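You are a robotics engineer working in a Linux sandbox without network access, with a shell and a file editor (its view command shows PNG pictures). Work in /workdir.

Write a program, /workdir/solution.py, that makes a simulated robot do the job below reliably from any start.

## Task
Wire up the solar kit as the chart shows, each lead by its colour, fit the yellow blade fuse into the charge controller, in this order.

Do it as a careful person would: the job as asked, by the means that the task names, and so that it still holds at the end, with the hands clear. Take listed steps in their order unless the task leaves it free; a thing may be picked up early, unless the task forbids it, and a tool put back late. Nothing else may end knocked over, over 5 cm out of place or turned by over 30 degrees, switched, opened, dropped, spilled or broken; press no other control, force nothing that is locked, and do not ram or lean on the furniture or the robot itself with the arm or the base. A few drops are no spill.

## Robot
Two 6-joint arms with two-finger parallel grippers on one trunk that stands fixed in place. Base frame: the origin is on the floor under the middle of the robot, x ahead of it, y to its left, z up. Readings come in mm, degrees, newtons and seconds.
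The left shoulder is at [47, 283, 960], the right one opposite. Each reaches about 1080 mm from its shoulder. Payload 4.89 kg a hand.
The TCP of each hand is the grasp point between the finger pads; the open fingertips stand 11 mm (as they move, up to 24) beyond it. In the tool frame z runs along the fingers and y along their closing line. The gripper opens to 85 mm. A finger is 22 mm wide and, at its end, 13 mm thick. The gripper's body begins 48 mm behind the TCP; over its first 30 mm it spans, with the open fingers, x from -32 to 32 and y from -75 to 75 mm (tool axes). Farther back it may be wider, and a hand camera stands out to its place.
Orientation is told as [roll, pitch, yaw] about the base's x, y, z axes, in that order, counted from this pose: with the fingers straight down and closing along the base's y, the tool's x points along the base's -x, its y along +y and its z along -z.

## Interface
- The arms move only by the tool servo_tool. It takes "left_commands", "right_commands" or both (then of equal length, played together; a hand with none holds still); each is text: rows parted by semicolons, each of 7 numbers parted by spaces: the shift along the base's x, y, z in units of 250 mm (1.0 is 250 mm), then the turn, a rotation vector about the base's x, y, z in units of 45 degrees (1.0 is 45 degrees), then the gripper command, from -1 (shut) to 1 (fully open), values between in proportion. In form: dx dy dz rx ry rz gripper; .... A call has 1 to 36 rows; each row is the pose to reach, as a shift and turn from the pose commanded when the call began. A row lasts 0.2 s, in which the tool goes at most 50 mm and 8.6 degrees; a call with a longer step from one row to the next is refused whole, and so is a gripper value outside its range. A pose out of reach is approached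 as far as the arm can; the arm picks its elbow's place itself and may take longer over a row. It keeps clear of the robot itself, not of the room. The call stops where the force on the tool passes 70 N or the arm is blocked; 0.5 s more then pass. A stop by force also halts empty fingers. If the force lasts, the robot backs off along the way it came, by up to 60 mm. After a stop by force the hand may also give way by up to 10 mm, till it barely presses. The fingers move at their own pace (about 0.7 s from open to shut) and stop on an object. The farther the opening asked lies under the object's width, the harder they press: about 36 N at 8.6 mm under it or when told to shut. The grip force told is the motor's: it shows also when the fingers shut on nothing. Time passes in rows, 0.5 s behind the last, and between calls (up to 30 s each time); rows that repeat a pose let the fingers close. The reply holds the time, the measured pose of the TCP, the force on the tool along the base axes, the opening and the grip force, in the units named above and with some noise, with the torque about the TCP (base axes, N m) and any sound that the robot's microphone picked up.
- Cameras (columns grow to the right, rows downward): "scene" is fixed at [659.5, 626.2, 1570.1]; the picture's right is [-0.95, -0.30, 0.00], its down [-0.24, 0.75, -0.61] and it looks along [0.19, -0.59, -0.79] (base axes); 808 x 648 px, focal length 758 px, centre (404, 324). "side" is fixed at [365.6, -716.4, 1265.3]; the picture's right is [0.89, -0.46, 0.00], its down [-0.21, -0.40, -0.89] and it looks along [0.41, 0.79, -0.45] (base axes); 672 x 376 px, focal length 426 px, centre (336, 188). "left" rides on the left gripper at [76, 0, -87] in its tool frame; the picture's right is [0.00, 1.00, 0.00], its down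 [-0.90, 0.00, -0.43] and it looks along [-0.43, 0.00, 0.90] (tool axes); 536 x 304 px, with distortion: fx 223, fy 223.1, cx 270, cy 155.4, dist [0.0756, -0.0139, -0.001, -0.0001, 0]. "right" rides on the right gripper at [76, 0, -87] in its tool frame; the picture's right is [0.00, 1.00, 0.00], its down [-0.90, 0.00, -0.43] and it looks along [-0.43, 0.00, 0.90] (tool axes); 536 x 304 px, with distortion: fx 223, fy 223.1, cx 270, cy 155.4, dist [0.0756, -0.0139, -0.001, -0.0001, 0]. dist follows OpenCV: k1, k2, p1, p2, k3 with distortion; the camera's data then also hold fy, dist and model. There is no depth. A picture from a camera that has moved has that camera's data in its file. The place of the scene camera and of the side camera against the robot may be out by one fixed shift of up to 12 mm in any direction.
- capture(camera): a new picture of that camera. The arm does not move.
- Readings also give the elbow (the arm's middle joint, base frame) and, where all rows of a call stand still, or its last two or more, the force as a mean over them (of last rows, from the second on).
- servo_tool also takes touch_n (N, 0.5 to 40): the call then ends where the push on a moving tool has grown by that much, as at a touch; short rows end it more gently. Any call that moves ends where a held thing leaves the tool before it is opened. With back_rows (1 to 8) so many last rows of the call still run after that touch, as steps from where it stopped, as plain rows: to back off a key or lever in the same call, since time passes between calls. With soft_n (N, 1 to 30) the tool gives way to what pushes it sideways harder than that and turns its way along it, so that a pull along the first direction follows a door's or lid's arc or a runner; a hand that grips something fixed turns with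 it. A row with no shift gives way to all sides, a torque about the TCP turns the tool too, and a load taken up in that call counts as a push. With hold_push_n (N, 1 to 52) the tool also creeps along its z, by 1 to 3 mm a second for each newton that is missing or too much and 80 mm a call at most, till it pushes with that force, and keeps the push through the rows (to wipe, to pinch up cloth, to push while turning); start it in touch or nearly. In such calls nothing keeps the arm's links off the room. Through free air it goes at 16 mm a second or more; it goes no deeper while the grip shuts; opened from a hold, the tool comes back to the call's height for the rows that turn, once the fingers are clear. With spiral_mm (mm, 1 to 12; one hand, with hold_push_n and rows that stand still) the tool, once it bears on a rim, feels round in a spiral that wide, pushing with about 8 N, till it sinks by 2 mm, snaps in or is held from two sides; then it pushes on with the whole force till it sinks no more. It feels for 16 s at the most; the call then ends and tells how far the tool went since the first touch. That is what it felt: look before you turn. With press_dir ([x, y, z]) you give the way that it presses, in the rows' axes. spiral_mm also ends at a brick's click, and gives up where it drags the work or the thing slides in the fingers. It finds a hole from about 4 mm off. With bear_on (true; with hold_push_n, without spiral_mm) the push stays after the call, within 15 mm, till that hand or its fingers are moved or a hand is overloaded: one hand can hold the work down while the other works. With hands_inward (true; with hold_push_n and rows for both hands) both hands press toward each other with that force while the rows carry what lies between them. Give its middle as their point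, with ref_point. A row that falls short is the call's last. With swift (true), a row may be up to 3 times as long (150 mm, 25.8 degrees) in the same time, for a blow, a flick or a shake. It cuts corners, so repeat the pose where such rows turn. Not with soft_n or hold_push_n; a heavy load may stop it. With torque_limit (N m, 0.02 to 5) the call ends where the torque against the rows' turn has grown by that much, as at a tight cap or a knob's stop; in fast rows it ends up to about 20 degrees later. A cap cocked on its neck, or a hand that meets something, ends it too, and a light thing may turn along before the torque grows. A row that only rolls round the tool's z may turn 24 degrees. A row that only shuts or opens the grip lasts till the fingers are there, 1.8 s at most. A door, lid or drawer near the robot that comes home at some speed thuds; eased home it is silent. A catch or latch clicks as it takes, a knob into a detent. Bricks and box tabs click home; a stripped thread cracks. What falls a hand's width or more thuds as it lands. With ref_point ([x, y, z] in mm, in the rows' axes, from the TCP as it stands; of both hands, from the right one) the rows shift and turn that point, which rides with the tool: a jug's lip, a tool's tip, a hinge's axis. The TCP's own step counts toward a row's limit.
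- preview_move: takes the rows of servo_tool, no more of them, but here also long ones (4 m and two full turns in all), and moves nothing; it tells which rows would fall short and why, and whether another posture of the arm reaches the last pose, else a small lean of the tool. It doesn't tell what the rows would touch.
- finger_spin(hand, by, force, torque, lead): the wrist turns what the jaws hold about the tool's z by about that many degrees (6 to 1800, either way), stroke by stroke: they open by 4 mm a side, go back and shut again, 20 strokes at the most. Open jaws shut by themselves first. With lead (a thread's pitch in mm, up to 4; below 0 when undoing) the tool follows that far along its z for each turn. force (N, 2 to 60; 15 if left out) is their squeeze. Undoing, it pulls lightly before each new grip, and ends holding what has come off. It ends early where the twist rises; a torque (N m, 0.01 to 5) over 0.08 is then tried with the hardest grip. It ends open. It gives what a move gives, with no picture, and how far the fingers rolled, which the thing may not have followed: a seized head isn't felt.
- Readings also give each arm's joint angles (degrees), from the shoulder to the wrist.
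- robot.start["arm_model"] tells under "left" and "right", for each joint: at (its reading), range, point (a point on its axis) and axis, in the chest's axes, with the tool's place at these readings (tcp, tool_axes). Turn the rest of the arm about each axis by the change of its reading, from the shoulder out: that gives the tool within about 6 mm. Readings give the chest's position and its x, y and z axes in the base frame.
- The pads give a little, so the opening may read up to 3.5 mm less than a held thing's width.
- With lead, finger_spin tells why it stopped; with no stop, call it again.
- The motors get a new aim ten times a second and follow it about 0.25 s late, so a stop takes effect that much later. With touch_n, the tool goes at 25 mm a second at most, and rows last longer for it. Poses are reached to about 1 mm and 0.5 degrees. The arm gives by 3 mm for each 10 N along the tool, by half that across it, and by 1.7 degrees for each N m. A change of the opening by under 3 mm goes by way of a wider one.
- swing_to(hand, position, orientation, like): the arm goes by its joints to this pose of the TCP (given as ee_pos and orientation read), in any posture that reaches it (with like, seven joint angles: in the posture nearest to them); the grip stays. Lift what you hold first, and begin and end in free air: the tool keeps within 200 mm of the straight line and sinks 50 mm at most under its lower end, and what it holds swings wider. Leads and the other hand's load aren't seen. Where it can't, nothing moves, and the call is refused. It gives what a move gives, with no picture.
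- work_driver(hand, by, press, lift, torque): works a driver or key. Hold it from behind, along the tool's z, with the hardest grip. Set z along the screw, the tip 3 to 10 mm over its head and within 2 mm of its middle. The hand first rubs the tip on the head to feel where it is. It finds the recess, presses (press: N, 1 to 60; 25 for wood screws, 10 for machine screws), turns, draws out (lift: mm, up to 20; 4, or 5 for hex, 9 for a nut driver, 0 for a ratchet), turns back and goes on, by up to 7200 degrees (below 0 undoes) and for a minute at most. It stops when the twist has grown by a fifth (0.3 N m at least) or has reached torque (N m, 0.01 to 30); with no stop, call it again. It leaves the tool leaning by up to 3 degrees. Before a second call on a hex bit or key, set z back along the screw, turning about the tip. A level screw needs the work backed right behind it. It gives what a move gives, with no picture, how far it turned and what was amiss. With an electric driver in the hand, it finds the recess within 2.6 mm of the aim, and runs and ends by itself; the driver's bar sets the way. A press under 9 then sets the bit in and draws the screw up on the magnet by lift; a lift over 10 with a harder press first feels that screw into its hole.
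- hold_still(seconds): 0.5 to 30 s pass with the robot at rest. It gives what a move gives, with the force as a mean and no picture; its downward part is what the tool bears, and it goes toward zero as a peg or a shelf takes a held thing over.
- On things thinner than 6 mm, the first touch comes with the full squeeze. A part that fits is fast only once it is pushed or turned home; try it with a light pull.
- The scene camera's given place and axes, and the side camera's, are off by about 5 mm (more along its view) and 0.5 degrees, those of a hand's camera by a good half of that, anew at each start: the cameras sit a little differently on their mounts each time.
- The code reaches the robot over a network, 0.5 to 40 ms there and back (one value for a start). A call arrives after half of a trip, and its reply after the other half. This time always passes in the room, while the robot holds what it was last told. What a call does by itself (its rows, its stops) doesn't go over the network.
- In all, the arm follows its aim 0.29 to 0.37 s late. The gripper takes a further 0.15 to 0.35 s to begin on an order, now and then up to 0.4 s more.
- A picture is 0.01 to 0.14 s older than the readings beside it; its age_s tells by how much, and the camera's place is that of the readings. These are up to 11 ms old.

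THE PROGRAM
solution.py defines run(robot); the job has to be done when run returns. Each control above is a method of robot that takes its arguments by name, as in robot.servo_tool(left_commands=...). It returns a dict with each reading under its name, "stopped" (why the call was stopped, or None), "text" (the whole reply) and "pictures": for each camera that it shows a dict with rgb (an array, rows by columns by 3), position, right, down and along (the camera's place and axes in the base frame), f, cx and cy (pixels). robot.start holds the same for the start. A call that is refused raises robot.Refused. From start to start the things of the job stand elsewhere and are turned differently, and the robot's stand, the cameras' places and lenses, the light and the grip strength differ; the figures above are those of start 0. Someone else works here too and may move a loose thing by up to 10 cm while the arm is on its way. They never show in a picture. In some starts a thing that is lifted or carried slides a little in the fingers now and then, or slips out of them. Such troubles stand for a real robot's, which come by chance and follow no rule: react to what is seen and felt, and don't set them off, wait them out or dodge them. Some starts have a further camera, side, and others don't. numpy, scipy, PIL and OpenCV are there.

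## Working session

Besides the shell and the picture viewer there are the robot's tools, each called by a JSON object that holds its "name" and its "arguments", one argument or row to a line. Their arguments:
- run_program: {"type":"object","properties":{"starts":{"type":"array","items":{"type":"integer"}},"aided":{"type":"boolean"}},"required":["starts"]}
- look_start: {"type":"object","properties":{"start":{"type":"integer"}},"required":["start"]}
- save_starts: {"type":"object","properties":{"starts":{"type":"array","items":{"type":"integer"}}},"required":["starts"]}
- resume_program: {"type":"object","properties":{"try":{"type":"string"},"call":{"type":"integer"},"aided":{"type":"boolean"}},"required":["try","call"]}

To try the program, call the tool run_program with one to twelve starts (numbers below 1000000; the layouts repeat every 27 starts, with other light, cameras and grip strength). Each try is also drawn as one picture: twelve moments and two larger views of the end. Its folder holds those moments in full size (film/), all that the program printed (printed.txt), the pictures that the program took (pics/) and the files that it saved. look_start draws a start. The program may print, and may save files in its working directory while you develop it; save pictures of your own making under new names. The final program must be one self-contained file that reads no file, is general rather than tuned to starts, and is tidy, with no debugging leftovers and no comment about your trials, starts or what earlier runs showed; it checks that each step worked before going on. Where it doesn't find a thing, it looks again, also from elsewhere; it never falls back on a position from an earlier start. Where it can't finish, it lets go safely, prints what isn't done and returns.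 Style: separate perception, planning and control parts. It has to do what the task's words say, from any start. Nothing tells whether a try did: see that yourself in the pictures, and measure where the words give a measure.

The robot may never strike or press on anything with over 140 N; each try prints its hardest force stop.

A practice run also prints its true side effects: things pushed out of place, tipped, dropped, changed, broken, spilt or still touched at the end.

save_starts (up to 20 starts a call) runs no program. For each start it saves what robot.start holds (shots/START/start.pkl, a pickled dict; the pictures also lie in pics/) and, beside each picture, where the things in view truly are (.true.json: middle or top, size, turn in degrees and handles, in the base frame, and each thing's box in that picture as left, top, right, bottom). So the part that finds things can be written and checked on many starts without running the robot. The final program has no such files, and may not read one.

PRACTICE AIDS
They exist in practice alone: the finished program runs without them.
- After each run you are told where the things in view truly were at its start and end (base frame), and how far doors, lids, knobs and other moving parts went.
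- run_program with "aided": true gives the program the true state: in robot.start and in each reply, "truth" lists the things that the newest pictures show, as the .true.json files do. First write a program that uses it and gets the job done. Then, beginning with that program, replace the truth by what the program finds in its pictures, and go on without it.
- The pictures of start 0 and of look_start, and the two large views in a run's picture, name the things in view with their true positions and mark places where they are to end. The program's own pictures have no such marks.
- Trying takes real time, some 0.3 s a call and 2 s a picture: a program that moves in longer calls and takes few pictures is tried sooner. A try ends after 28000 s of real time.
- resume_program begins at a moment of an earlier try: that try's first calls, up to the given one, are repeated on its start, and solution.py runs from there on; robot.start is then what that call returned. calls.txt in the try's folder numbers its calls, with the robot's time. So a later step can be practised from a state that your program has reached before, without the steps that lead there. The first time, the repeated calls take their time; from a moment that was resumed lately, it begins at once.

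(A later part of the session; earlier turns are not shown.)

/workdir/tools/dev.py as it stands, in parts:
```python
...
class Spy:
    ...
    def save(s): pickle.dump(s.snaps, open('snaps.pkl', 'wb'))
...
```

```bash
cd /workdir && cat src/44_plans.py src/46_sequence.py
```

```text
# --- What to do with a thing ----------------------------------------------------------

@dataclass
class Plan:
    """One step for a thing: "fit" it where it belongs, or "carry" or "slide" what is grasped to the place.

    With a descent, the plug's whole lead is first hoisted clear of the table and then laid down anew.
    """
    cost: float
    action: str
    grasp: Grasp
    place: Pose = None
    socket: tuple = None
    descent: list = None


def cheapest(*plans):
    return min(filter(None, plans), key=lambda plan: plan.cost, default=None)


class Planner:
    DETOUR = 13.0          # the cost of setting a thing down and taking it anew
    TUG = 24.0             # the cost of drawing a plug out by its lead
    RETRY = 14.0           # the cost of a grasp like one that has failed
    LIMIT = 80.0
    LAID_SPAN = (350.0, 480.0)     # between the plugs of a lead that is laid down straight

    def __init__(self, space, kit):
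        self.space, self.kit = space, kit
        self.failed = []       # the grasps that led to a setback

    def failures(self, grasp):
        return sum(map(grasp.resembles, self.failed))

    def plugging_pose(self, hand, held, socket):
        """The tool's pose with the held plug home in the socket, rolled as little as can be; else None."""
        seat = self.kit.seat(socket)
        for roll in (0, 12, -12, 24, -24):
            pose = Pose(seat.p, seat.R @ turn("x", roll)) @ held.inverse()
            steps = (pose, pose.shifted(-25 * seat.R[:, 0]), backed_off(pose, 25), backed_off(pose))
            if all(self.space.gap(hand, step, PLUG_WIDTH + 12) >= 2.0 for step in steps):
                return pose
        return None

    def fitting_pose(self, hand, held):
        """The tool's pose with the held fuse home in its holder; None if the hand cannot get there."""
        for heading in (0, 180):
            pose = self.kit.fuse_seat(heading) @ held.inverse()
            if all(self.space.gap(hand, pose.shifted(up * UP), FUSE_WIDTH) > 0 for up in (12, 45)):
                return pose
        return None

    def for_first_plug(self, plug, clutter, table, sockets):
        """Hoist the lead by this plug, lay its other plug down in the open, and fit this one in either socket."""
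        @functools.cache
        def laying(hand, socket):
            end = self.kit.sockets[socket] - 80 * self.kit.frame.R[:, 0]
            onward = np.sum([self.kit.sockets[other] - self.kit.sockets[socket] for other in sockets], axis=0)
            costs = self._landing_costs(plug, table, end) + np.where((self._spots - end) @ onward > 0, 0, np.inf)
            return self._cheapest_descent(hand, costs[None], [end])

        def finish(grasp):
            ways = [(laying(grasp.hand, socket), socket) for socket in sockets
                    if self.plugging_pose(grasp.hand, grasp.held, socket) is not None]
            return cheapest(*(Plan(way[0], "fit", grasp, socket=socket, descent=way[2]) for way, socket in ways if way))

        return self._for_plug(plug, clutter, finish)

    def for_second_plug(self, plug, clutter, socket):
        """Fit the loose plug of a lead whose other plug is seated."""
        def finish(grasp):
            return self.plugging_pose(grasp.hand, grasp.held, socket) and Plan(0.0, "fit", grasp, socket=socket)

        return self._for_plug(plug, clutter, finish)

    def for_laying_aside(self, plug, clutter, table, ports):
        """Hoist the lead and lay it out straight: off the other loose leads, and clear of the ports' future Vs."""
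        spots, loose = self._spots, [colour for colour in table.loose if colour != plug.colour]
        covered = np.max([np.maximum(70 - self.kit.clearance(port, spots), 0) for port in ports], axis=0)
        crowded = self._spot_costs(plug, table)
        ends = [index for index in range(0, len(spots), 5) if crowded[index] < 12]
        costs = []
        for index in ends:
            line = spots[:, None] + np.linspace(0, 1, 25)[:, None] * (spots[index] - spots)[:, None]
            costs.append(self._landing_costs(plug, table, spots[index]) + crowded[index]
                         + 0.6 * np.minimum(covered, covered[index]) + 0.1 * np.maximum(covered, covered[index])
                         + 0.8 * np.maximum(45 - table.room(loose, line).min(axis=1), 0))
        laying = functools.cache(lambda hand: self._cheapest_descent(hand, np.array(costs), spots[ends]))

        def finish(grasp):
            if laying(grasp.hand) is None:
                return None
            cost, end, descent = laying(grasp.hand)
            place = level_pose(end + HALF_HEIGHT["plug"] * UP, heading_of(end - descent[0].p))
            fits = can_enter(self.space, grasp.hand, place @ grasp.held.inverse(), grasp.opening)
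            return Plan(cost, "carry", grasp, place, descent=descent) if fits else None

        return self._for_plug(plug, clutter, finish)

    def for_fuse(self, fuse, clutter, fit):
        """Fit the fuse if that is asked and it lies well; else bring it onto the controller's top."""
        def fittable(grasp):
            return self.fitting_pose(grasp.hand, grasp.held) and Plan(0.0, "fit", grasp)

        def usable(place):
            on_table = place.p[2] < self.kit.table + 30
            return on_table or self._direct(replace(fuse, pose=place), None, FITTING_STYLES, fittable) is not None

        direct = self._direct(fuse, clutter, FITTING_STYLES, fittable) if fit else None
        places = [(0.02 * abs(heading) + 0.05 * x, self._on_controller(x, y, heading))
                  for x, y in ((30, 58), (30, -58), (45, 65), (45, -65)) for heading in (40, -40, 65, -65, 95, -95)]
        places += [(cost + self.DETOUR, place) for cost, place in self._table_places(fuse, clutter)]
        return cheapest(direct, self._carrying(fuse, clutter, places, usable, direct))

    def for_rest(self, rest, clutter, home):
        """Slide the fuse rest back to where it was."""
        place = level_pose(home.p, rest.pose.heading + wrap_half(home.heading - rest.pose.heading))
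        for cost, grasp in self._grasps(rest, clutter, MOVING_STYLES["rest"], HANDS, self.LIMIT):
            if self._can_slide(grasp, place):
                return Plan(cost, "slide", grasp, place)
        return None

    def _for_plug(self, plug, clutter, finish):
        """The plan that finish makes of a good grasp, or a step that makes such a grasp possible."""
        def usable(place):
            return self._direct(replace(plug, pose=place), None, PLUGGING_STYLES[:2], finish) is not None

        anchors = [self.kit.sockets[other] for other, colour in self.kit.seated.items() if colour == plug.colour]
        places = [(cost, place) for cost, place in self._table_places(plug, clutter)
                  if all(np.linalg.norm(place.p - anchor) < LEAD_LENGTH - 60 for anchor in anchors)]
        best = self._direct(plug, clutter, PLUGGING_STYLES, finish)
        best = cheapest(best, self._carrying(plug, clutter, places, usable, best))
        return cheapest(best, self._tugging(plug, clutter, best))

    def _spots(self):
        """Points of the table on which a plug may be laid."""
        grid = itertools.product(np.arange(-70, self.kit.table_front + 45, -15), np.arange(-600, 601, 15), [0.0])
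        return self.kit.frame.to_world(list(grid))

    def _spot_costs(self, plug, table):
        others = [colour for colour in (*COLOURS, "wood") if colour != plug.colour]
        x = self.kit.frame.to_local(self._spots)[:, 0]
        return (0.02 * np.maximum(60 - table.room(others, self._spots), 0) ** 2
                + 0.2 * (np.maximum(x + 100, 0) + np.maximum(self.kit.table_front + 75 - x, 0)))

    def _landing_costs(self, plug, table, end):
        """For each spot, the cost of landing a plug there with its lead running toward the end."""
        along = (end - self._spots) * vec(1, 1, 0)
        span = np.linalg.norm(along, axis=1)
        tails = self._spots[:, None] + np.arange(25, 130, 25)[:, None] * unit(along)[:, None]
        costs = self._spot_costs(plug, table) + 0.5 * np.maximum(25 - table.room(["wood"], tails).min(axis=1), 0)
        shortest, longest = self.LAID_SPAN
        return np.where((shortest < span) & (span < longest), costs + 0.03 * (longest - span), np.inf)

    def _cheapest_descent(self, hand, costs, ends):
        """(cost, end, waypoints) of the cheapest descent that the hand can make; costs is by end and by spot."""
        def reachable(points, stage):
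            _, height, tilt = self.space.DESCENT[stage]
            poses = [self.space.outstretched(hand, point + height * UP, tilt) for point in points]
            return [self.space.gap(hand, pose, 0) > 0 for pose in poses]

        costs = np.where(np.outer(reachable(ends, -1), reachable(self._spots, 0)), costs, np.inf)
        for end, spot in zip(*np.unravel_index(np.argsort(costs, axis=None)[:60], costs.shape)):
            descent = np.isfinite(costs[end, spot]) and self.space.descent(hand, self._spots[spot], ends[end])
            if descent:
                return costs[end, spot], ends[end], descent
        return None

    def _grasps(self, thing, clutter, priced_styles, hands, limit):
        def more_cost(grasp):
            return grasp.crowding(clutter) + self.RETRY * self.failures(grasp) if clutter else 0.0

        return grasps_by_cost(self.space, thing, priced_styles, hands, more_cost, limit)

    def _direct(self, thing, clutter, priced_styles, finish):
        """The cheapest plan that finish makes of a grasp. Its cost leaves out what no other grasp could save."""
        best_style = priced_styles[0][1]
        typical = best_style, best_style._replace(tilt=best_style.tilt + 10)
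        samples = {hand: cheapest(*(finish(Grasp(hand, thing, style)) for style in typical)) for hand in HANDS}
        hands = [hand for hand in HANDS if samples[hand]]
        best, least = None, min((samples[hand].cost for hand in hands), default=0.0)
        for cost, grasp in self._grasps(thing, clutter, priced_styles, hands, self.LIMIT):
            if best and cost >= best.cost:
                break
            plan = finish(grasp)
            best = cheapest(best, plan and replace(plan, cost=cost + plan.cost - least))
        return best

    def _carrying(self, thing, clutter, places, usable, rival):
        """The cheapest way to set the thing down at a usable place, if that is cheaper than the rival plan."""
        best, limit = None, rival.cost - self.DETOUR if rival else self.LIMIT
        places = sorted(places, key=lambda priced: priced[0])
        is_usable = functools.cache(lambda index: usable(places[index][1]))
        for cost, grasp in itertools.islice(self._grasps(thing, clutter, MOVING_STYLES[thing.kind], HANDS, limit), 30):
            for index, (more, place) in enumerate(places):
                total = cost + more - places[0][0]
                if total >= limit:
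                    break
                pose = place @ grasp.held.inverse()
                if can_enter(self.space, grasp.hand, pose, grasp.opening, 0.3) and is_usable(index):
                    best, limit = Plan(total + self.DETOUR, "carry", grasp, place), total
                    break
        return best

    def _tugging(self, plug, clutter, rival):
        """The cheapest way to draw the plug backward by its lead, if that is cheaper than the rival plan."""
        best, limit = None, (rival.cost if rival else self.LIMIT) - self.TUG
        shifts = [plug.pose.R @ vec(-back, aside, 0) for back in (45, 70, 95) for aside in (0, 30, -30)]
        prices = [self._cramping(plug.pose.p + shift, clutter) + 0.04 * np.linalg.norm(shift) for shift in shifts]
        for index, stretch in list(enumerate(clutter.stretches))[1::2]:
            for cost, grasp in itertools.islice(self._grasps(stretch, clutter, MOVING_STYLES["lead"], HANDS, limit), 4):
                for price, shift in sorted(zip(prices, shifts), key=lambda priced: priced[0]):
                    total = cost + 0.4 * index + 0.5 * (price - min(prices))
                    if total < limit and self._can_slide(grasp, stretch.pose.shifted(shift)):
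                        best, limit = Plan(total + self.TUG, "slide", grasp, stretch.pose.shifted(shift)), total
        return best

    def _can_slide(self, grasp, place):
        end = place @ grasp.thing.pose.inverse() @ grasp.pose
        return (can_enter(self.space, grasp.hand, end, grasp.opening)
                and self.space.clear(grasp.hand, [grasp.pose, end], grasp.width, 2.0, -1.0))

    def _cramping(self, point, clutter):
        """The cost of leaving a thing at this point of the table."""
        x = self.kit.frame.to_local(point)[0]
        return 0.4 * (max(0.0, 42 - clutter.sheet.read(clutter.room, point)) + max(0.0, x + 60)
                      + 2 * max(0.0, self.kit.table_front + 45 - x))

    def _table_places(self, thing, clutter):
        """Roomy places on the table near the thing, with it turned toward the kit, as (cost, pose)."""
        frame = self.kit.frame
        now = frame.inverse() @ thing.pose
        places = []
        for x in np.arange(-75, self.kit.table_front + 55, -25):
            for y in now.p[1] + np.arange(-300, 301, 25):
                spot = vec(x, y, HALF_HEIGHT[thing.kind])
                cost = 0.03 * np.linalg.norm(spot - now.p) + self._cramping(frame.to_world(spot), clutter)
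                for swing in {round(np.clip(-now.heading, -most, most)) for most in (20, 55, 100)}:
                    if np.linalg.norm(spot - now.p) > 30 or abs(swing) > 30:
                        heading = now.heading + swing
                        places.append((cost + 0.03 * abs(heading), frame @ level_pose(spot, heading)))
        return places

    def _on_controller(self, x, y, heading):
        return self.kit.frame @ level_pose((x, y, CASE_HEIGHT + HALF_HEIGHT["fuse"]), heading)

    def resting_place(self, thing, now, others):
        """Where to put a held thing down for a fresh grip: near where it is, clear of the kit and the others."""
        local = self.kit.frame.to_local(now.p)
        if thing.kind == "fuse" and local[0] > -30:
            return self._on_controller(30, 58, 40)
        x = np.clip(local[0], self.kit.table_front + 60, -100)
        strands = [self.kit.frame.to_local(self.kit.sockets[socket])[1] for socket in self.kit.seated]

        def cost(spot):
            point = self.kit.frame.to_world(spot)
            return (0.1 * np.linalg.norm(spot - local) + sum(max(0.0, 75 - other.distance(point)) for other in others)
                    + sum(0.3 * max(0.0, 40 - abs(spot[1] - y)) for y in strands))

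        spot = min((vec(x, local[1] + aside, HALF_HEIGHT[thing.kind]) for aside in range(-100, 101, 10)), key=cost)
        return level_pose(self.kit.frame.to_world(spot), now.heading)

    def dragging(self, thing):
        """(hand, tool pose with its shut fingertips on the thing, shift) to draw it out; else None."""
        top = thing.pose.p + HALF_HEIGHT[thing.kind] * UP
        shift = -max(self.kit.frame.to_local(top)[0] + 55, 40) * self.kit.frame.R[:, 0]
        best, best_gap = None, 1.5
        for hand, *angles in itertools.product(HANDS, range(-90, 91, 22), (0, 10, 20, 30), range(-30, 31, 10)):
            axes = tool_axes(*angles)
            points = hand_points(0) @ axes.T
            pose = Pose(top - points[points[:, 2] < points[:, 2].min() + 1].mean(axis=0), axes)
            steps = [backed_off(pose, up) for up in (0, 30, 60, 90)]
            steps += [pose.shifted(share * shift) for share in (0.3, 0.6, 1)]
            gap = math.inf
            for step in steps:
                gap = min(gap, self.space.gap(hand, step, 0), 12.0) if gap > best_gap else gap
            if gap > best_gap:
                best, best_gap = (hand, pose, shift), gap
        return best


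# --- Which lead comes next ------------------------------------------------------------

class Sequence:
    """A wired lead comes down over the loose ones, and each of those must keep one plug free to be hoisted by."""

    ELBOW_ROOM = 32.0

    def __init__(self, kit, wiring, table, plugs):
        self.kit, self.wiring, self.table = kit, wiring, table
        self.plugs = plugs      # port -> where the plugs of its loose lead lie

    def next_step(self, laid_aside):
        """(the port to wire next, the port whose lead must be laid aside first or None)"""
        ports = [port for port in self.plugs if self.kit.is_wide(port)] or list(self.plugs)
        obstacles = {port: [other for other in self._obstacles(port) if other not in laid_aside] for port in ports}

        def trouble(port):
            tie_break = self._depth(obstacles[port][0]) if obstacles[port] else -self._least_room(port)
            return len(obstacles[port]), bool(self._on_top_of(port)), tie_break

        port = min(ports, key=trouble)
        if not obstacles[port]:
            return port, None
        obstacle = obstacles[port][0]
        return port, next((upper for upper in self._on_top_of(obstacle) if upper not in laid_aside), obstacle)

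    def _on_top_of(self, port):
        return [other for other in self.plugs if self.table.lies_on(self.wiring[other], self.wiring[port])]

    def _room(self, port, other):
        """The room around the other lead's freest plug once the port's lead is wired."""
        return max((min(self.kit.clearance(port, point), -self.kit.frame.to_local(point)[0])
                    for point in self.plugs[other]), default=math.inf)

    def _least_room(self, port):
        return min((self._room(port, other) for other in self.plugs if other != port), default=0.0)

    def _obstacles(self, port):
        upper = self._on_top_of(port)
        return upper + [other for other in self.plugs
                        if other not in (port, *upper) and self._room(port, other) < self.ELBOW_ROOM]

    def _depth(self, port):
        """How far from the robot the lead's nearest plug lies."""
        return min((point @ self.kit.frame.R[:, 0] for point in self.plugs[port]), default=0.0)
```

```bash
cd /workdir && cat src/40_space.py src/50_arms.py src/20_kit.py
```

```text
# ======================================================================================
# Planning
# ======================================================================================

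WRIST_RADIUS = 45.0
HOVER_HEIGHT = 55.0


class ArmModel:
    """The reach of one arm with its elbow up, from the robot's own description of its joints."""

    def __init__(self, joints, chest):
        points, axes = np.array(joints["point"], float), np.array(joints["axis"], float)
        wrist = points[5] + axes[5] * ((points[6] - points[5]) @ axes[5])
        self.base = chest.to_world(points[0])
        self.offset = (wrist - points[0]) @ axes[1]
        self.hand = np.linalg.norm(joints["tcp"] - wrist)
        upper, fore, self.link = np.linalg.norm(
            np.cross([points[3] - points[1], points[4] - points[3], wrist - points[4]], axes[1]), axis=1)
        self.longest = upper + fore - 20.0

    def heading(self, pose):
        """The heading of the plane in which the arm folds."""
        out = pose.p - self.hand * pose.R[:, 2] - self.base
        return heading_of(out) - math.degrees(math.asin(self.offset / max(math.hypot(*out[:2]), 200.0)))

    def wrist_balls(self, pose):
        """Centres of balls that hold the wrist; None if the pose is out of reach."""
        heading = self.heading(pose)
        ahead, side = heading_vector(heading), heading_vector(heading + 90)
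        link = unit(np.cross(pose.R[:, 2], side))
        wrist = pose.p - self.hand * pose.R[:, 2]
        joint = wrist - self.link * link
        stretch = math.hypot((joint - self.base) @ ahead, joint[2] - self.base[2])
        if not 300 < stretch < self.longest or link @ pose.R[:, 0] > math.cos(math.radians(14)):
            return None
        return np.vstack([wrist + np.outer((-25, 15, 50, 85), pose.R[:, 2]), wrist - np.outer((50, 115), link),
                          joint - np.outer((0.4, 0.8, 1.2), self.offset * side)])


@functools.lru_cache(maxsize=None)
def hand_points(opening):
    """Points on the hand's surface, in the tool frame."""
    inner, tip = opening / 2, fingertip_reach(opening)
    knuckle = 63 + 0.25 * inner
    points = []
    for back in range(0, 100, 8):
        outer = np.interp(back, (0, 26, 36, 46, 54, 84), (*(inner + vec(13, 13, 18, 30, 34)), knuckle))
        half = 11 if back < 30 else 14
        for side in (-1, 1):
            points += [(x, side * y, tip - back) for x in (-half, 0, half) for y in ((inner + outer) / 2, outer)]
            points += [(x, side * inner, tip - back) for x in ((-11, 11) if back < 38 else (-20, 20))]
    for angle in np.radians(np.arange(0, 360, 24)):
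        points += [(radius * math.cos(angle), 40 * math.sin(angle), z)
                   for radius, z in ((32, -48), (32, -70), (39, -88), (39, -115), (41, -142))]
    for low, high in (((45, -16, -116), (98, 16, -80)), ((-58, -21, -118), (-35, 21, -79))):
        points += list(itertools.product(*np.linspace(low, high, 3).T))
    return np.array(points, float)


def gap_to_boxes(points, boxes):
    """The least distance from any of the points to any of the boxes."""
    outside = np.maximum(np.maximum(boxes[:, :1] - points, points - boxes[:, 1:]), 0)
    return math.sqrt((outside ** 2).sum(axis=2).min(initial=1e8))


def lean_and_spin(axes):
    """Split a tool orientation into its lean from the vertical (a rotation vector) and a spin about it."""
    lean = unit(np.cross(-UP, axes[:, 2])) * math.degrees(math.acos(np.clip(-axes[2, 2], -1, 1)))
    return lean, heading_of((from_rotvec(-lean) @ axes @ FINGERS_DOWN)[:, 0])


class Space:
    """Where the hands may go: within their reach and clear of the table and the kit."""

    TRAVEL_HEIGHT = 50.0     # over the table: above the loose things and the leads
    TRAVEL_GAP = 10.0
    HOIST_HEIGHT = HANGING_LENGTH + 45.0
    # (share of the way, height, tilt) of the hand that lays a hanging lead down
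    DESCENT = ((0, HOIST_HEIGHT, 85), (0.05, 570, 85), (0.2, 500, 85), (0.55, 420, 72), (0.85, 290, 52), (1, 160, 32))

    def __init__(self, start):
        chest = Pose(vec(*start["chest position"]), np.array(start["chest axes"], float).T)
        self.arms = {hand: ArmModel(start["arm_model"][hand], chest) for hand in HANDS}
        self.frame = level_pose(BENCH_HEIGHT * UP, 0.0)
        self.boxes = np.zeros((0, 2, 3))

    def update(self, kit, things=()):
        """Take the kit as it now stands, and these loose things, as obstacles."""
        corners = [kit.frame.to_local(thing.pose.to_world(thing.extent)) for thing in things]
        loose = np.reshape([(points.min(axis=0), points.max(axis=0)) for points in corners], (-1, 2, 3))
        self.frame, self.boxes = kit.frame, np.concatenate([kit.device_boxes(), kit.plug_boxes(), loose])

    def gap(self, hand, pose, opening, floor=0.0, load=()):
        """The hand's distance from the kit; -1 if out of reach or lower than floor over the table."""
        balls = self.arms[hand].wrist_balls(pose)
        if balls is None:
            return -1.0
        points = self.frame.to_local(pose.to_world(np.vstack([hand_points(round(opening)), *load])))
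        if points[:, 2].min() < floor:
            return -1.0
        near = (self.boxes[:, 0] < points.max(axis=0) + 60) & (self.boxes[:, 1] > points.min(axis=0) - 60)
        return min(gap_to_boxes(points, self.boxes[near.all(axis=1)]),
                   gap_to_boxes(self.frame.to_local(balls), self.boxes) - WRIST_RADIUS)

    def path(self, hand, waypoints, step=10.0):
        """Closely spaced poses through the waypoints; the wrist spins the way that its joint allows."""
        def coordinates(pose):
            (lean, spin), ahead = lean_and_spin(pose.R), self.arms[hand].heading(pose)
            return np.r_[pose.p, lean, ahead + wrap(spin - ahead)]

        poses = [waypoints[0]]
        for a, b in itertools.pairwise(map(coordinates, waypoints)):
            count = math.ceil(max(np.linalg.norm((b - a)[:3]), 4 * np.linalg.norm((b - a)[3:]), 1e-3) / step)
            poses += [Pose(c[:3], from_rotvec(c[3:6]) @ tool_axes(c[6])) for c in np.linspace(a, b, count + 1)[1:]]
        return poses

    def clear(self, hand, waypoints, opening, margin, floor=0.0, load=()):
        return all(self.gap(hand, pose, opening, floor, load) >= margin
                   for pose in self.path(hand, waypoints, 15.0)[:0:-1])

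    def route(self, hand, start, goal, opening, load=()):
        """Waypoints from start to goal, as straight as the kit allows; None if there is no way."""
        gaps = [self.gap(hand, end, opening, -9, load) for end in (start, goal)]
        margin = np.clip(0.6 * min(gaps), 0.2, self.TRAVEL_GAP)
        points = np.vstack([hand_points(round(opening)), *load])
        lowest = min(end.to_world(points)[:, 2].min() for end in (start, goal))
        floor = min(self.TRAVEL_HEIGHT, lowest - self.frame.p[2] - 3)

        def aside(pose, back, up):
            inward = unit((self.arms[hand].base - pose.p) * vec(1, 1, 0))
            return pose.shifted(back * unit(inward - self.frame.R[:, 0]) + up * UP)

        detours = sorted(itertools.product((0, 40, 90, 170), (0, 30, 80, 160)), key=sum)
        tries = [[]] + [[aside(start, *way), aside(goal, *way)] for way in detours[1:]]
        tries += [[aside(start, 0, up), aside(start, back, up), aside(goal, back, up), aside(goal, 0, up)]
                  for back in (90, 170) for up in (0, 60, 120)]
        for vias in tries:
            if self.clear(hand, [start, *vias, goal], opening, margin, floor, load):
                return [*vias, goal]
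        return None

    def farthest(self, hand, start, shift):
        """The pose as far along the shift as the hand can go with a plug."""
        poses = [start.shifted(share * shift) for share in np.linspace(0, 1, 9)]
        return [start, *itertools.takewhile(lambda pose: self.gap(hand, pose, PLUG_WIDTH) > PLUG_TIP, poses)][-1]

    def outstretched(self, hand, point, tilt=85.0):
        """The pose at the point with the fingers pointing away from the shoulder, in which the arm gets highest."""
        return Pose(point, tool_axes(heading_of(point - self.arms[hand].base), tilt))

    def ascent(self, hand, start):
        """Waypoints that lift a held plug, as nearly straight up as can be, till its lead hangs free; else None."""
        aside, base = self.frame.to_local([start.p, self.arms[hand].base])[:, 1]
        for share in (0.0, 0.1, 0.2, 0.35):
            top = self.frame.to_world((-150, aside + share * (base - aside), self.HOIST_HEIGHT))
            waypoints = [self.outstretched(hand, (start.p + top) / 2, 65.0), self.outstretched(hand, top)]
            if self.clear(hand, [start, *waypoints], PLUG_WIDTH, 1.0):
                return waypoints
        return None

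    def descent(self, hand, landing, end):
        """Waypoints that set a hanging plug down at the landing and lay its lead toward the end; else None."""
        along = (end - landing) * vec(1, 1, 0)
        waypoints = [self.outstretched(hand, landing + share * along + height * UP, tilt)
                     for share, height, tilt in self.DESCENT]
        return waypoints if self.clear(hand, waypoints[::-1], PLUG_WIDTH, self.TRAVEL_GAP) else None

    def viewpoint(self, hand, target, distance, heading=0.0, tilt=0.0, roll=0.0, opening=85.0):
        """A pose that shows the target clear of the fingers, as near the wish as can be; else None."""
        for more_tilt, farther in sorted(itertools.product((0, 8, 16, 26), (0, 30, 70, 120)),
                                         key=lambda change: 5 * change[0] + change[1]):
            axes = tool_axes(heading, tilt + more_tilt, roll)
            pose = Pose(target - axes @ (CLEAR_SIGHT * (distance + farther) + CAMERA_IN_TOOL), axes)
            if self.gap(hand, pose, opening, self.TRAVEL_HEIGHT) > 1.5 * self.TRAVEL_GAP:
                return pose
        return None

    def parking(self, hand):
        base = self.arms[hand].base
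        return Pose(base + vec(470.0, math.copysign(130.0, base[1]), 120.0), FINGERS_DOWN)


# ======================================================================================
# Control
# ======================================================================================

class Arms:
    """Moves the hands and keeps their latest readings and the poses last commanded."""

    MOST_ROWS = 36
    ROW_TURN = 8.0

    def __init__(self, robot, space):
        self.robot, self.space, self.reading = robot, space, robot.start
        self.aim = {hand: self.pose(hand) for hand in HANDS}
        self.width = {hand: 0.0 if self.reading[hand + "_grasp_force"] > 5 else self.opening(hand) for hand in HANDS}
        self.cameras = {}

    def pose(self, hand):
        return Pose(vec(*self.reading[hand + "_ee_pos"]),
                    turn("xyz", self.reading[hand + "_orientation"]) @ FINGERS_DOWN)

    def opening(self, hand):
        return float(np.clip(self.reading[hand + "_opening"], 0.0, 85.0))

    def force(self, hand):
        return vec(*self.reading[hand + "_ft_force"])

    def heard_catch(self):
        return any(sound in str(self.reading.get("heard", "")) for sound in ("snap", "click"))

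    def _call(self, rows, **options):
        """One servo call; rows holds a list of poses for each hand that moves. Returns why it stopped."""
        commands = {}
        for hand, poses in rows.items():
            aim, grip = self.aim[hand], np.clip(self.width[hand] / 42.5 - 1, -1, 1)
            numbers = [np.r_[(pose.p - aim.p) / 250, to_rotvec(pose.R @ aim.R.T) / 45, grip] for pose in poses]
            commands[hand + "_commands"] = "; ".join(" ".join(f"{n:.5f}" for n in row) for row in numbers)
        try:
            self.reading = self.robot.servo_tool(**commands, **options)
        except self.robot.Refused as refusal:
            raise Setback(f"a move was refused: {refusal}") from refusal
        for hand, poses in rows.items():
            strayed = np.linalg.norm(self.pose(hand).p - poses[-1].p) > 25
            gave_way = self.reading["stopped"] or "hold_push_n" in options
            self.aim[hand] = self.pose(hand) if gave_way or strayed else poses[-1]
        return self.reading["stopped"]

    def _rows(self, hand, waypoints, pace):
        """Poses one row apart along the waypoints, with a gentle start and end; pace is mm a row."""
        poses = self.space.path(hand, [self.aim[hand], *waypoints], pace / 12)
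        efforts = [max(np.linalg.norm(b.p - a.p) / pace, np.linalg.norm(to_rotvec(b.R @ a.R.T)) / self.ROW_TURN)
                   for a, b in itertools.pairwise(poses)]
        done = np.cumsum([0.0] + efforts)
        for count in itertools.count(1):
            steps = np.minimum(0.3 * np.minimum(np.arange(1, count + 1), np.arange(count, 0, -1)), 0.9)
            if steps.sum() >= done[-1]:
                marks = np.cumsum(steps)[:-1] * done[-1] / steps.sum()
                return [poses[index] for index in np.searchsorted(done, marks)] + [poses[-1]]

    def follow(self, routes, pace=48.0, rest=2, **options):
        """Take each hand along its waypoints, then rest for some rows. Returns why it stopped early."""
        rows = {hand: self._rows(hand, waypoints, pace) for hand, waypoints in routes.items()}
        count = max(map(len, rows.values())) + rest
        rows = {hand: poses + poses[-1:] * (count - len(poses)) for hand, poses in rows.items()}
        for first in range(0, count, self.MOST_ROWS):
            stopped = self._call({hand: poses[first:first + self.MOST_ROWS] for hand, poses in rows.items()}, **options)
            if stopped:
                return stopped
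        return None

    def move(self, hand, *waypoints, **options):
        stopped = self.follow({hand: waypoints}, **options)
        if stopped:
            raise Setback(f"the {hand} hand was stopped: {stopped}")

    def travel(self, goals, load=(), **options):
        """Take each hand to its goal by a route that keeps clear of the kit."""
        for hand in goals:
            if self.space.gap(hand, self.aim[hand], self.opening(hand), 0.6 * HOVER_HEIGHT) < 0.3:
                self.follow({hand: [backed_off(self.aim[hand])]}, pace=20.0, rest=0)
        routes = {hand: self.space.route(hand, self.aim[hand], goal, max(self.opening(hand), self.width[hand]), load)
                  for hand, goal in goals.items()}
        if None in routes.values():
            raise Setback("there is no clear way for the hand")
        stopped = self.follow(routes, **options)
        if stopped:
            raise Setback(f"a hand was stopped on its way: {stopped}")

    def work_at(self, hand, goal, **options):
        """Take the hand to the goal, with the other hand parked out of its way."""
        other = HANDS[1 - HANDS.index(hand)]
        parking = self.space.parking(other)
        goals = {hand: goal}
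        if np.linalg.norm(self.aim[other].p - parking.p) > 30:
            side = math.copysign(1.0, parking.p[1])
            goals[other] = parking
            if side * self.aim[other].p[1] - max(side * goal.p[1], side * self.aim[hand].p[1]) < 330:
                self.travel({other: goals.pop(other)}, rest=0)
        self.travel(goals, **options)

    def view(self, hand, target, distance, heading=0.0, tilt=0.0, roll=0.0, **options):
        """Look at the target with this hand, or the nearer one. Returns a list of one view, or none."""
        nearest = sorted(HANDS, key=lambda h: abs(self.space.arms[h].base[1] - target[1])
                         + 0.1 * np.linalg.norm(self.aim[h].p - target))
        for hand in [hand] if hand else nearest:
            goal = self.space.viewpoint(hand, target, distance, heading, tilt, roll, self.width[hand])
            if goal is not None:
                self.work_at(hand, goal, rest=4, **options)
                return [self.look(hand)]
        return []

    def view_both(self, targets, distance, tilt):
        """One look with each hand, both at once; a hand that cannot see its target stays out of it."""
        goals = {hand: self.space.viewpoint(hand, target, distance, 0.0, tilt, 0.0, self.width[hand])
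                 for hand, target in zip(HANDS, targets)}
        self.travel({hand: goal or self.space.parking(hand) for hand, goal in goals.items()}, rest=4)
        return [self.look(hand) for hand in HANDS if goals[hand]]

    def settle(self, hand, goal):
        """Wait till the hand has come to rest, and take out what error is left."""
        self.move(hand, goal, pace=20.0, rest=3)
        self.aim[hand] = self.pose(hand)
        if np.linalg.norm(self.aim[hand].p - goal.p) > 0.5:
            self.move(hand, goal, pace=20.0)

    def probe(self, hand, goal, touch, pace=4.0):
        """Go slowly toward the goal. True if the hand touched something on the way."""
        return bool(self.follow({hand: [goal]}, pace=pace, rest=1, touch_n=touch))

    def press(self, hand, poses, direction, force, **options):
        """Go through the poses, one a row, while pushing with that force."""
        self._call({hand: poses}, hold_push_n=force, press_dir=list(map(float, direction)), **options)

    def hold(self, hand, rows=3):
        self._call({hand: [self.aim[hand]] * rows})

    def grip(self, hand, width):
        self.width[hand] = width
        self.hold(hand)

    def look(self, hand):
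        picture = self.robot.capture(camera=hand)["pictures"][hand]
        if hand not in self.cameras:
            self.cameras[hand] = Camera(picture)
        return View(self.cameras[hand], picture, self.pose(hand), self.opening(hand))

# --- What is known of the kit and of the hands: sizes, never places -------------------

PORTS = ("battery", "panel", "fan", "lamp")      # as labelled on chart and controller, left to right
PORT_OFFSETS = (75.0, 25.0, -25.0, -75.0)        # of the controller's sockets, from its middle
COLOURS = ("red", "yellow", "blue", "white")
BENCH_HEIGHT = 740.0                             # only aims the first looks; it is then measured
SOCKET_HEIGHT = 35.5
CASE_HEIGHT = 65.7
LEAD_LENGTH = 540.0
HANGING_LENGTH = 620.0                           # from one plug's middle to the other's tip
STIFF_END = 45.0                                 # a seated plug's lead leaves the socket straight for so far

# Boxes (low corner, high corner). The origin is on the table under the middle of the device's
# front; x runs into the device. The first box of each is its case.
DEVICE_BOXES = {
    "controller": [((0, -110, 0), (122, 110, CASE_HEIGHT)), ((37.5, -16.5, 0), (53, 16.5, 77.6))],
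    "battery": [((0, -55, 0), (162, 55, 128)), ((25, -8, 0), (135, 8, 162))],
    "panel": [((0, -45, 0), (100, 45, CASE_HEIGHT)), ((18, -82, 62), (70, 82, 135)),
              ((60, -82, 100), (130, 82, 195)), ((120, -82, 160), (205, 82, 265))],
    "fan": [((0, -50, 0), (135, 50, CASE_HEIGHT)), ((42, -88, 70), (130, 88, 250))],
    "lamp": [((0, -40, 0), (80, 40, CASE_HEIGHT)), ((22, -20, 0), (62, 20, 130)),
             ((11, -18, 132), (73, 18, 178)), ((24, -31, 132), (60, 31, 178)), ((20, -22, 124), (64, 22, 187))],
}
BACKDROP_BOX = ((165, -700, 0), (450, 700, 280))  # the chart stands somewhere in here
HOLDER_TOP = vec(45.3, 0.0, 77.6)

PLUG_WIDTH = 14.0       # a plug's origin is the middle of its body; x points to its tip
PLUG_NOSE = 14.5
PLUG_TIP = 24.0
FUSE_WIDTH = 29.0       # the fuse's origin is the middle of its body; x points along its blades
FUSE_LENGTH = 19.0
FUSE_THICKNESS = 9.0
BLADE_LENGTH = 11.0
REST_SIZE = (44.0, 52.0, 16.0)

CAMERA_IN_TOOL = vec(76.0, 0.0, -87.0)
CLEAR_SIGHT = unit(vec(-0.28, 0.0, 0.96))        # tool axes: from the camera past the fingertips


def rounded_box(size, radius):
    """Points whose hull is a box with chamfered edges."""
    half = np.array(size) / 2
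    return np.vstack([box_corners(-(half - inset), half - inset) for inset in radius * (1 - np.eye(3))])


def rod(start, end, radius):
    """Points whose hull is a round rod along x."""
    angles = np.radians(np.arange(0, 360, 45))
    return np.array([(x, radius * math.cos(a), radius * math.sin(a)) for x in (start, end) for a in angles])


BARREL = rod(14.0, PLUG_TIP, 3.0)
BLADES = [box_corners((FUSE_LENGTH / 2 + 1, y - 3.5, -0.4), (FUSE_LENGTH / 2 + BLADE_LENGTH - 1, y + 3.5, 0.4))
          for y in (-7.7, 7.7)]
# The coloured parts of each kind of thing, its body first. A "lead" is a finger's width of cable.
SHAPES = {
    "plug": [rounded_box((28.0, PLUG_WIDTH, PLUG_WIDTH), 1.3), rod(-24.0, -14.0, 3.7), rod(-32.0, -24.0, 2.2)],
    "fuse": [rounded_box((FUSE_LENGTH, FUSE_WIDTH, FUSE_THICKNESS), 0.2)],
    "rest": [rounded_box(REST_SIZE, 1.0)],
    "lead": [rod(-11.0, 11.0, 2.0)],
}
METAL_PARTS = {"plug": [BARREL], "fuse": BLADES, "rest": [], "lead": []}
HALF_HEIGHT = {kind: hulls[0][:, 2].max() for kind, hulls in SHAPES.items()}


def finger_boxes(opening):
    """Boxes in the tool frame that hold the fingers and their links."""
    inner, tip = opening / 2, fingertip_reach(opening)
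    one_side = [((-11, inner, tip - 40), (11, inner + 13, tip)),
                ((-20, inner - 1, tip - 75), (20, inner + 22, tip - 36)),
                ((-14, inner + 15, tip - 80), (14, inner + 42, tip - 38)),
                ((-14, 30, -95), (14, 70, tip - 62))]
    mirrored = [((lo[0], -hi[1], lo[2]), (hi[0], -lo[1], hi[2])) for lo, hi in one_side]
    return np.array(one_side + mirrored, float)


@dataclass
class Kit:
    """Where the fixed parts stand. frame is the controller's; the devices stand in line with it."""
    frame: Pose
    sockets: dict = field(default_factory=dict)   # (device, port) -> middle of the socket's mouth
    seated: dict = field(default_factory=dict)    # (device, port) -> colour of the plug in it
    table_front: float = -300.0                   # x of the table's near edge in frame
    fuse_fitted: bool = False

    @property
    def table(self):
        return self.frame.p[2]

    def on_table(self, points, margin):
        """Whether the points lie that far inside the part of the table that the leads can get to."""
        local = self.frame.to_local(points)
        width = max(abs(self.frame.to_local(mouth)[1]) for mouth in self.sockets.values()) + LEAD_LENGTH / 2
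        return (local[..., 0] > self.table_front + margin) & (np.abs(local[..., 1]) < width - margin)

    def gaps(self):
        """The y in frame of the narrow gaps between the devices, those beside the controller first."""
        middles = {device: self.frame.to_local(self.sockets[device, device])[1] for device in PORTS} | {"controller": 0}
        edges = sorted(y + corner[1] for device, y in middles.items() for corner in DEVICE_BOXES[device][0])
        return sorted(((a + b) / 2 for a, b in zip(edges[1::2], edges[2::2]) if b - a > 20), key=abs)

    def device_boxes(self):
        """The devices' boxes in frame."""
        boxes = list(DEVICE_BOXES["controller"]) + [BACKDROP_BOX]
        for (device, _), mouth in self.sockets.items():
            if device != "controller":
                foot = self.frame.to_local(mouth) * vec(1, 1, 0)
                boxes += [np.add(box, foot) for box in DEVICE_BOXES[device]]
        return np.array(boxes, float)

    def plug_boxes(self):
        """The seated plugs' boxes in frame, each with the stiff first stretch of its lead."""
        boxes = []
        for socket in self.seated:
            mouth = self.frame.to_local(self.sockets[socket])
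            boxes += [(mouth + (-30, -8, -8), mouth + (0, 8, 8)), (mouth + (-48, -4, -5), mouth + (0, 4, 4))]
        return np.array(boxes, float).reshape(-1, 2, 3)

    def span(self, port):
        """How far to the left of its socket on the controller the device's socket is."""
        return (self.sockets[port, port] - self.sockets["controller", port]) @ self.frame.R[:, 1]

    def is_wide(self, port):
        """Whether the port's sockets are so far apart that a hand has room inside the V of its lead."""
        return abs(self.span(port)) > LEAD_LENGTH / 2

    def clearance(self, port, points):
        """How far the points will lie from the port's stiff lead once it is wired: a wide V, or a narrow U."""
        local = (points - (self.sockets[port, port] + self.sockets["controller", port]) / 2) @ self.frame.R
        arm, half = LEAD_LENGTH / 2 - STIFF_END, abs(self.span(port)) / 2
        if not self.is_wide(port):
            return np.abs(local[..., 1]) - 0.75 * half
        depth = math.sqrt(max(arm ** 2 - half ** 2, 0.0))
        return np.abs(depth * np.abs(local[..., 1]) - half * (local[..., 0] + STIFF_END + depth)) / arm

    def fuse_seat(self, heading):
        """The pose of the fuse when it is home in its holder; it fits either way round."""
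        return self.frame @ Pose(HOLDER_TOP + FUSE_LENGTH / 2 * UP, turn("z", heading) @ turn("y", 90))

    def seat(self, socket):
        """The pose of a plug that is home in the socket."""
        return Pose(self.sockets[socket] - PLUG_NOSE * self.frame.R[:, 0], self.frame.R)
```

```bash
cd /workdir && python3 -c "
from PIL import Image
im=Image.open('runs/023_start2018/film.png'); print(im.size)
W,H=im.size
a=im.crop((995,200,1245,400)).resize((750,600),Image.LANCZOS); b=im.crop((35,400,285,600)).resize((750,600),Image.LANCZOS)
o=Image.new('RGB',(1500,600)); o.paste(a,(0,0)); o.paste(b,(750,0)); o.save('tmp/a.png')"; grep -h "heard" runs/01[67]_*/trace.txt runs/023_*/trace.txt | grep -o "'heard': '[^']*'" | sort | uniq -c; grep -n "heard" runs/01[67]_*/trace.txt runs/023_*/trace.txt | grep -v "'heard': 'snap'" | cut -c1-220; tail -5 runs/023_start2020/trace.txt | cut -c1-200
```

```text
(1280, 1000)
      1 'heard': 'pop'
    237 'heard': 'snap'
runs/023_start2018/trace.txt:301:#176 t717.8 do>wire_loose_leads>find>view>travel L [530.5, 547.3, 1079.0] [0, 0, 0] F [-0.4, -0.6, 0.2] o 27.9 g0 {'heard': 'pop'}
    sight [('red plug', array([835.5, -40.1, 746.9]), 95, 0.76, 0.37), ('red plug', array([791.6, -42.3, 746.9]), 94, 0.77, 0.26)]
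    sight []
    sight [('white plug', array([651.8, 123.5, 746.9]), -70, 0.83, 0.77), ('white plug', array([693.5, 138.8, 746.9]), -70, 0.83, 0.79)]
    sight [('fuse rest', array([699.9,  36.5, 747.9]), 176, 0.93, 0.58)]
    sight [('red plug', array([791.7, -40.9, 746.9]), 94, 0.86, 0.68)]
```

View /workdir/tmp/a.png

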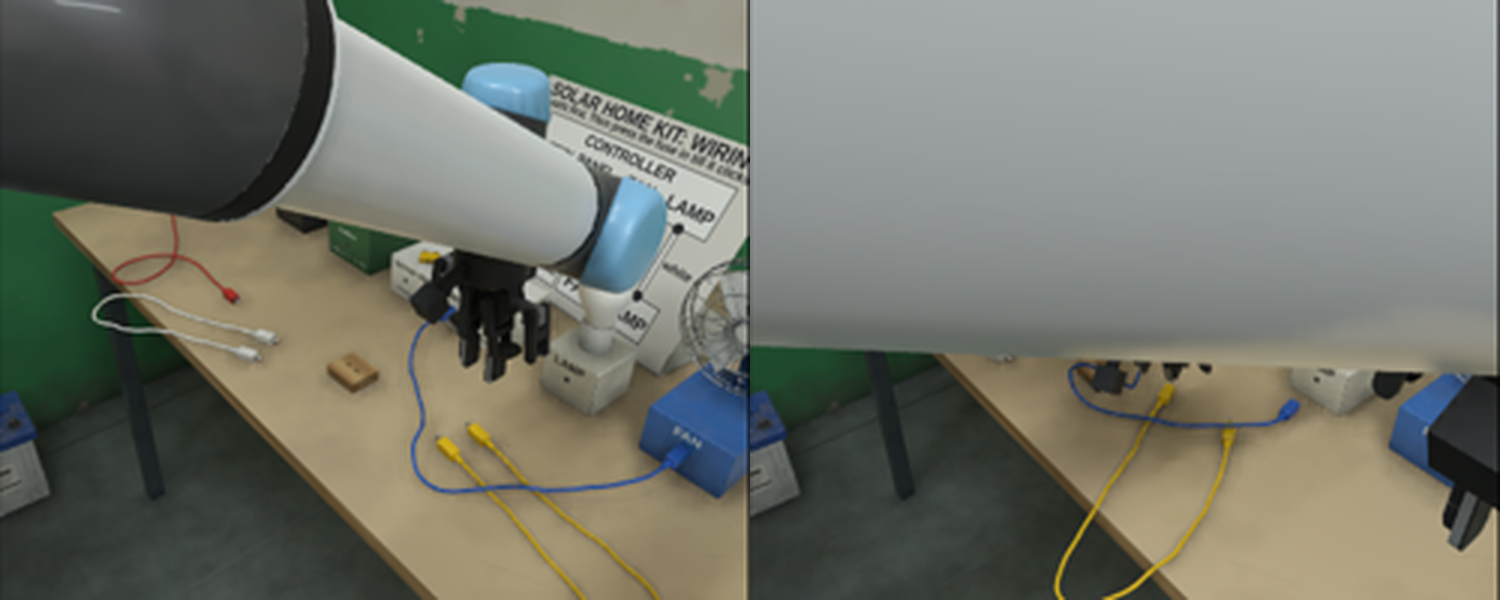

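```bash
cd /workdir && tail -22 runs/023_start2020/trace.txt | cut -c1-200; tail -3 runs/023_start2020/calls.txt; grep -n "SETBACK" -B8 -A8 runs/023_start2020/trace.txt runs/023_start2013/trace.txt | cut -c1-230 | sed 's/runs.023_start//' | grep -v "sight \[\]"; grep -h "plan yellow plug" runs/016_start101/trace.txt | cut -c1-220
```

```text
#113 t363.8 loose_leads>_carry_out>plug_in>_insert>settle>move R [831.6, -324.8, 797.3] [0, -25, 0] F [-0.2, -0.9, -0.2] o 13.9 g32 
#114 t365.1 loose_leads>_carry_out>plug_in>_insert>settle>move R [831.5, -325.9, 798.2] [0, -25, 0] F [0.2, 0.3, -0.2] o 13.9 g32 
#115 pic 38 right _loose_leads>_carry_out>plug_in>_insert>trace_hold
    hold truth-nominal [ 0.8 -0.1  0.5]
#116 t368.4 >wire_loose_leads>_carry_out>plug_in>_insert>probe R [850.6, -325.2, 797.1] [0, -25, 0] F [-1.4, 0.9, 0.1] o 13.9 g32 {'stopped': "stopped in row 13 (right hand): the force on the tool cha
    push to [-0.3  0.1 -0.3] snap
#117 t370.3 do>wire_loose_leads>_carry_out>plug_in>let_go>grip R [850.4, -326.1, 798.0] [0, -25, 0] F [0.4, -0.3, -0.3] o 28.0 g0 
#118 t372.1 do>wire_loose_leads>_carry_out>plug_in>let_go>move R [825.3, -324.3, 852.9] [0, -25, 0] F [-0.3, -0.1, 0.1] o 28.0 g0 
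#119 t375.6 do>wire_loose_leads>take_stock>view_both>travel L [709.2, 289.7, 949.4] [0, 6, 0] F [-0.1, -0.4, -0.4] o 28.0 g0 
#119 t375.6 do>wire_loose_leads>take_stock>view_both>travel R [711.5, -190.4, 952.9] [0, 6, 0] F [0.4, -0.5, -0.5] o 28.0 g0 
#120 pic 39 left do>wire_loose_leads>take_stock>view_both
#121 pic 40 right do>wire_loose_leads>take_stock>view_both
#122 t378.4 do>wire_loose_leads>take_stock>view_both>travel L [773.7, 289.0, 944.2] [0, -12, 0] F [-0.5, -0.3, -0.5] o 28.0 g0 
#122 t378.4 do>wire_loose_leads>take_stock>view_both>travel R [774.7, -190.9, 944.7] [0, -12, 0] F [-0.5, -0.2, -0.6] o 28.0 g0 
#123 pic 41 left do>wire_loose_leads>take_stock>view_both
#124 pic 42 right do>wire_loose_leads>take_stock>view_both
    crossings {}
    sight [('red plug', array([835.5, -40.1, 746.9]), 95, 0.76, 0.37), ('red plug', array([791.6, -42.3, 746.9]), 94, 0.77, 0.26)]
    sight []
    sight [('white plug', array([651.8, 123.5, 746.9]), -70, 0.83, 0.77), ('white plug', array([693.5, 138.8, 746.9]), -70, 0.83, 0.79)]
    sight [('fuse rest', array([699.9,  36.5, 747.9]), 176, 0.93, 0.58)]
    sight [('red plug', array([791.7, -40.9, 746.9]), 94, 0.86, 0.68)]
122 378.4 s servo_tool
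123 378.4 s capture
124 378.5 s capture
2020/trace.txt-82-#52 pic 25 left do>stow_fuse>_carry_out>close_in
2020/trace.txt-83-    refit [0. 0. 0.] bare 0.00
2020/trace.txt-84-#53 t135.4 do>stow_fuse>_carry_out>pinch>settle>move L [817.6, 89.7, 790.4] [-8, -15, 98] F [0.8, 0.1, -0.2] o 42.9 g0 
2020/trace.txt-85-#54 t136.7 do>stow_fuse>_carry_out>pinch>settle>move L [817.2, 88.7, 791.4] [-8, -15, 98] F [0.0, 0.3, -0.1] o 42.9 g0 
2020/trace.txt-86-#55 t139.2 do>stow_fuse>_carry_out>pinch>probe L [818.8, 94.3, 772.6] [-8, -15, 98] F [0.6, -0.5, -0.3] o 42.9 g0 
2020/trace.txt-87-#56 t141.1 do>stow_fuse>_carry_out>pinch>grip L [818.8, 94.2, 772.8] [-8, -15, 98] F [-0.5, -0.9, 0.7] o 0.2 g26 
2020/trace.txt-88-#57 t143.2 do>stow_fuse>_carry_out>pinch>let_go>grip L [818.7, 94.2, 772.9] [-8, -15, 98] F [0.2, 0.6, 0.3] o 42.7 g0 
2020/trace.txt-89-#58 t144.9 do>stow_fuse>_carry_out>pinch>let_go>move L [812.8, 79.1, 827.0] [-8, -15, 98] F [-0.9, 0.2, 0.9] o 42.7 g0 
2020/trace.txt:90:    SETBACK the fingers shut to 0.2 mm on the yellow fuse
2020/trace.txt-91-#59 t149.7 do>stow_fuse>find>view>travel L [838.1, 100.8, 864.6] [0, 0, 0] F [-0.8, 0.8, -0.3] o 42.7 g0 
2020/trace.txt-92-#60 pic 26 left do>stow_fuse>find>view
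2020/trace.txt-93-    sight [('yellow fuse', array([835.2, 108.9, 744.4]), 104, 0.92, 1.28)]
2020/trace.txt-94-    plan yellow fuse [835.2 108.9 744.4] ('carry', 'fuse', '19', 'left', (270, 0, 25, 0, -1, 12, 5.6), (array([909.4, 108. , 810.1]), 40), None, None)
2020/trace.txt-95-#61 t154.5 do>stow_fuse>_carry_out>close_in>travel L [799.6, 100.0, 828.7] [0, -25, 14] F [0.3, -0.7, 0.0] o 30.9 g0 
2020/trace.txt-96-#62 pic 27 left do>stow_fuse>_carry_out>close_in
2020/trace.txt-97-    refit [0. 0. 0.] bare 0.00
2020/trace.txt-98-#63 t157.3 do>stow_fuse>_carry_out>pinch>settle>move L [815.2, 103.5, 792.3] [0, -25, 14] F [0.9, 0.0, 0.8] o 30.9 g0 
--
2013/trace.txt-83-#53 pic 25 right do>stow_fuse>_carry_out>close_in
2013/trace.txt-84-    refit [0. 0. 0.] bare 0.00
2013/trace.txt-85-#54 t140.0 do>stow_fuse>_carry_out>pinch>settle>move R [824.1, -40.9, 792.7] [0, -25, 4] F [-0.5, -0.8, 0.4] o 31.5 g0 
2013/trace.txt-86-#55 t141.2 do>stow_fuse>_carry_out>pinch>settle>move R [823.5, -40.0, 792.6] [0, -25, 4] F [0.7, -0.9, 0.2] o 31.5 g0 
2013/trace.txt-87-#56 t143.9 do>stow_fuse>_carry_out>pinch>probe R [832.7, -39.5, 771.9] [0, -25, 4] F [-0.7, 0.2, 0.3] o 31.5 g0 
2013/trace.txt-88-#57 t145.5 do>stow_fuse>_carry_out>pinch>grip R [832.7, -39.6, 771.9] [0, -25, 4] F [0.3, 0.8, 0.4] o 0.0 g30 
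2013/trace.txt-89-#58 t147.3 do>stow_fuse>_carry_out>pinch>let_go>grip R [832.7, -39.5, 771.9] [0, -25, 4] F [-0.4, 0.9, 0.4] o 30.7 g0 
2013/trace.txt-90-#59 t148.9 do>stow_fuse>_carry_out>pinch>let_go>move R [807.3, -41.7, 826.7] [0, -25, 4] F [-0.2, 0.1, 0.1] o 30.7 g0 
2013/trace.txt:91:    SETBACK the fingers shut to 0.0 mm on the yellow fuse
2013/trace.txt-92-#60 t151.6 do>stow_fuse>find>view>travel R [859.6, -37.8, 863.1] [0, 0, 0] F [-1.3, -0.1, 0.2] o 30.7 g0 
2013/trace.txt-93-#61 pic 26 right do>stow_fuse>find>view
2013/trace.txt-95-#62 t154.9 do>stow_fuse>find>view>travel R [815.3, 0.2, 930.8] [0, 0, 0] F [1.0, 0.2, 0.2] o 30.7 g0 
2013/trace.txt-96-#63 pic 27 right do>stow_fuse>find>view
2013/trace.txt-97-    sight [('yellow fuse', array([753.4, -54. , 744.7]), -87, 0.92, 1.03)]
2013/trace.txt-98-    plan yellow fuse [753.4 -54.  744.7] ('carry', 'fuse', '13', 'right', (0, 0, 15, 0, 0, 14, 1.2), (array([909.6, -58.3, 810.4]), 40), None, None)
2013/trace.txt-99-#64 t161.1 do>stow_fuse>_carry_out>close_in>travel R [752.5, -32.3, 822.0] [0, -15, -87] F [0.5, 0.2, 0.3] o 42.6 g0 
    plan yellow plug [ 707.4 -195.2  746.7] ('carry', 'plug', '13', 'right', (0, 0, 15, 0, 0, 14, 1.5), (array([ 704.1, -195.2,  746.7]), 0), None, None)
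    plan yellow plug [ 707.  -194.3  746.7] ('fit', 'plug', '1', 'left', (0, 0, 25, 0, -2, 14, 1.5), None, ('controller', 'panel'), array([ 782. ,  465.5, 1404.7]))
    plan yellow plug [758.7 434.5 746.7] ('fit', 'plug', '0', 'left', (0, 0, 25, 0, -2, 14, 1.5), None, ('panel', 'panel'), None)
```

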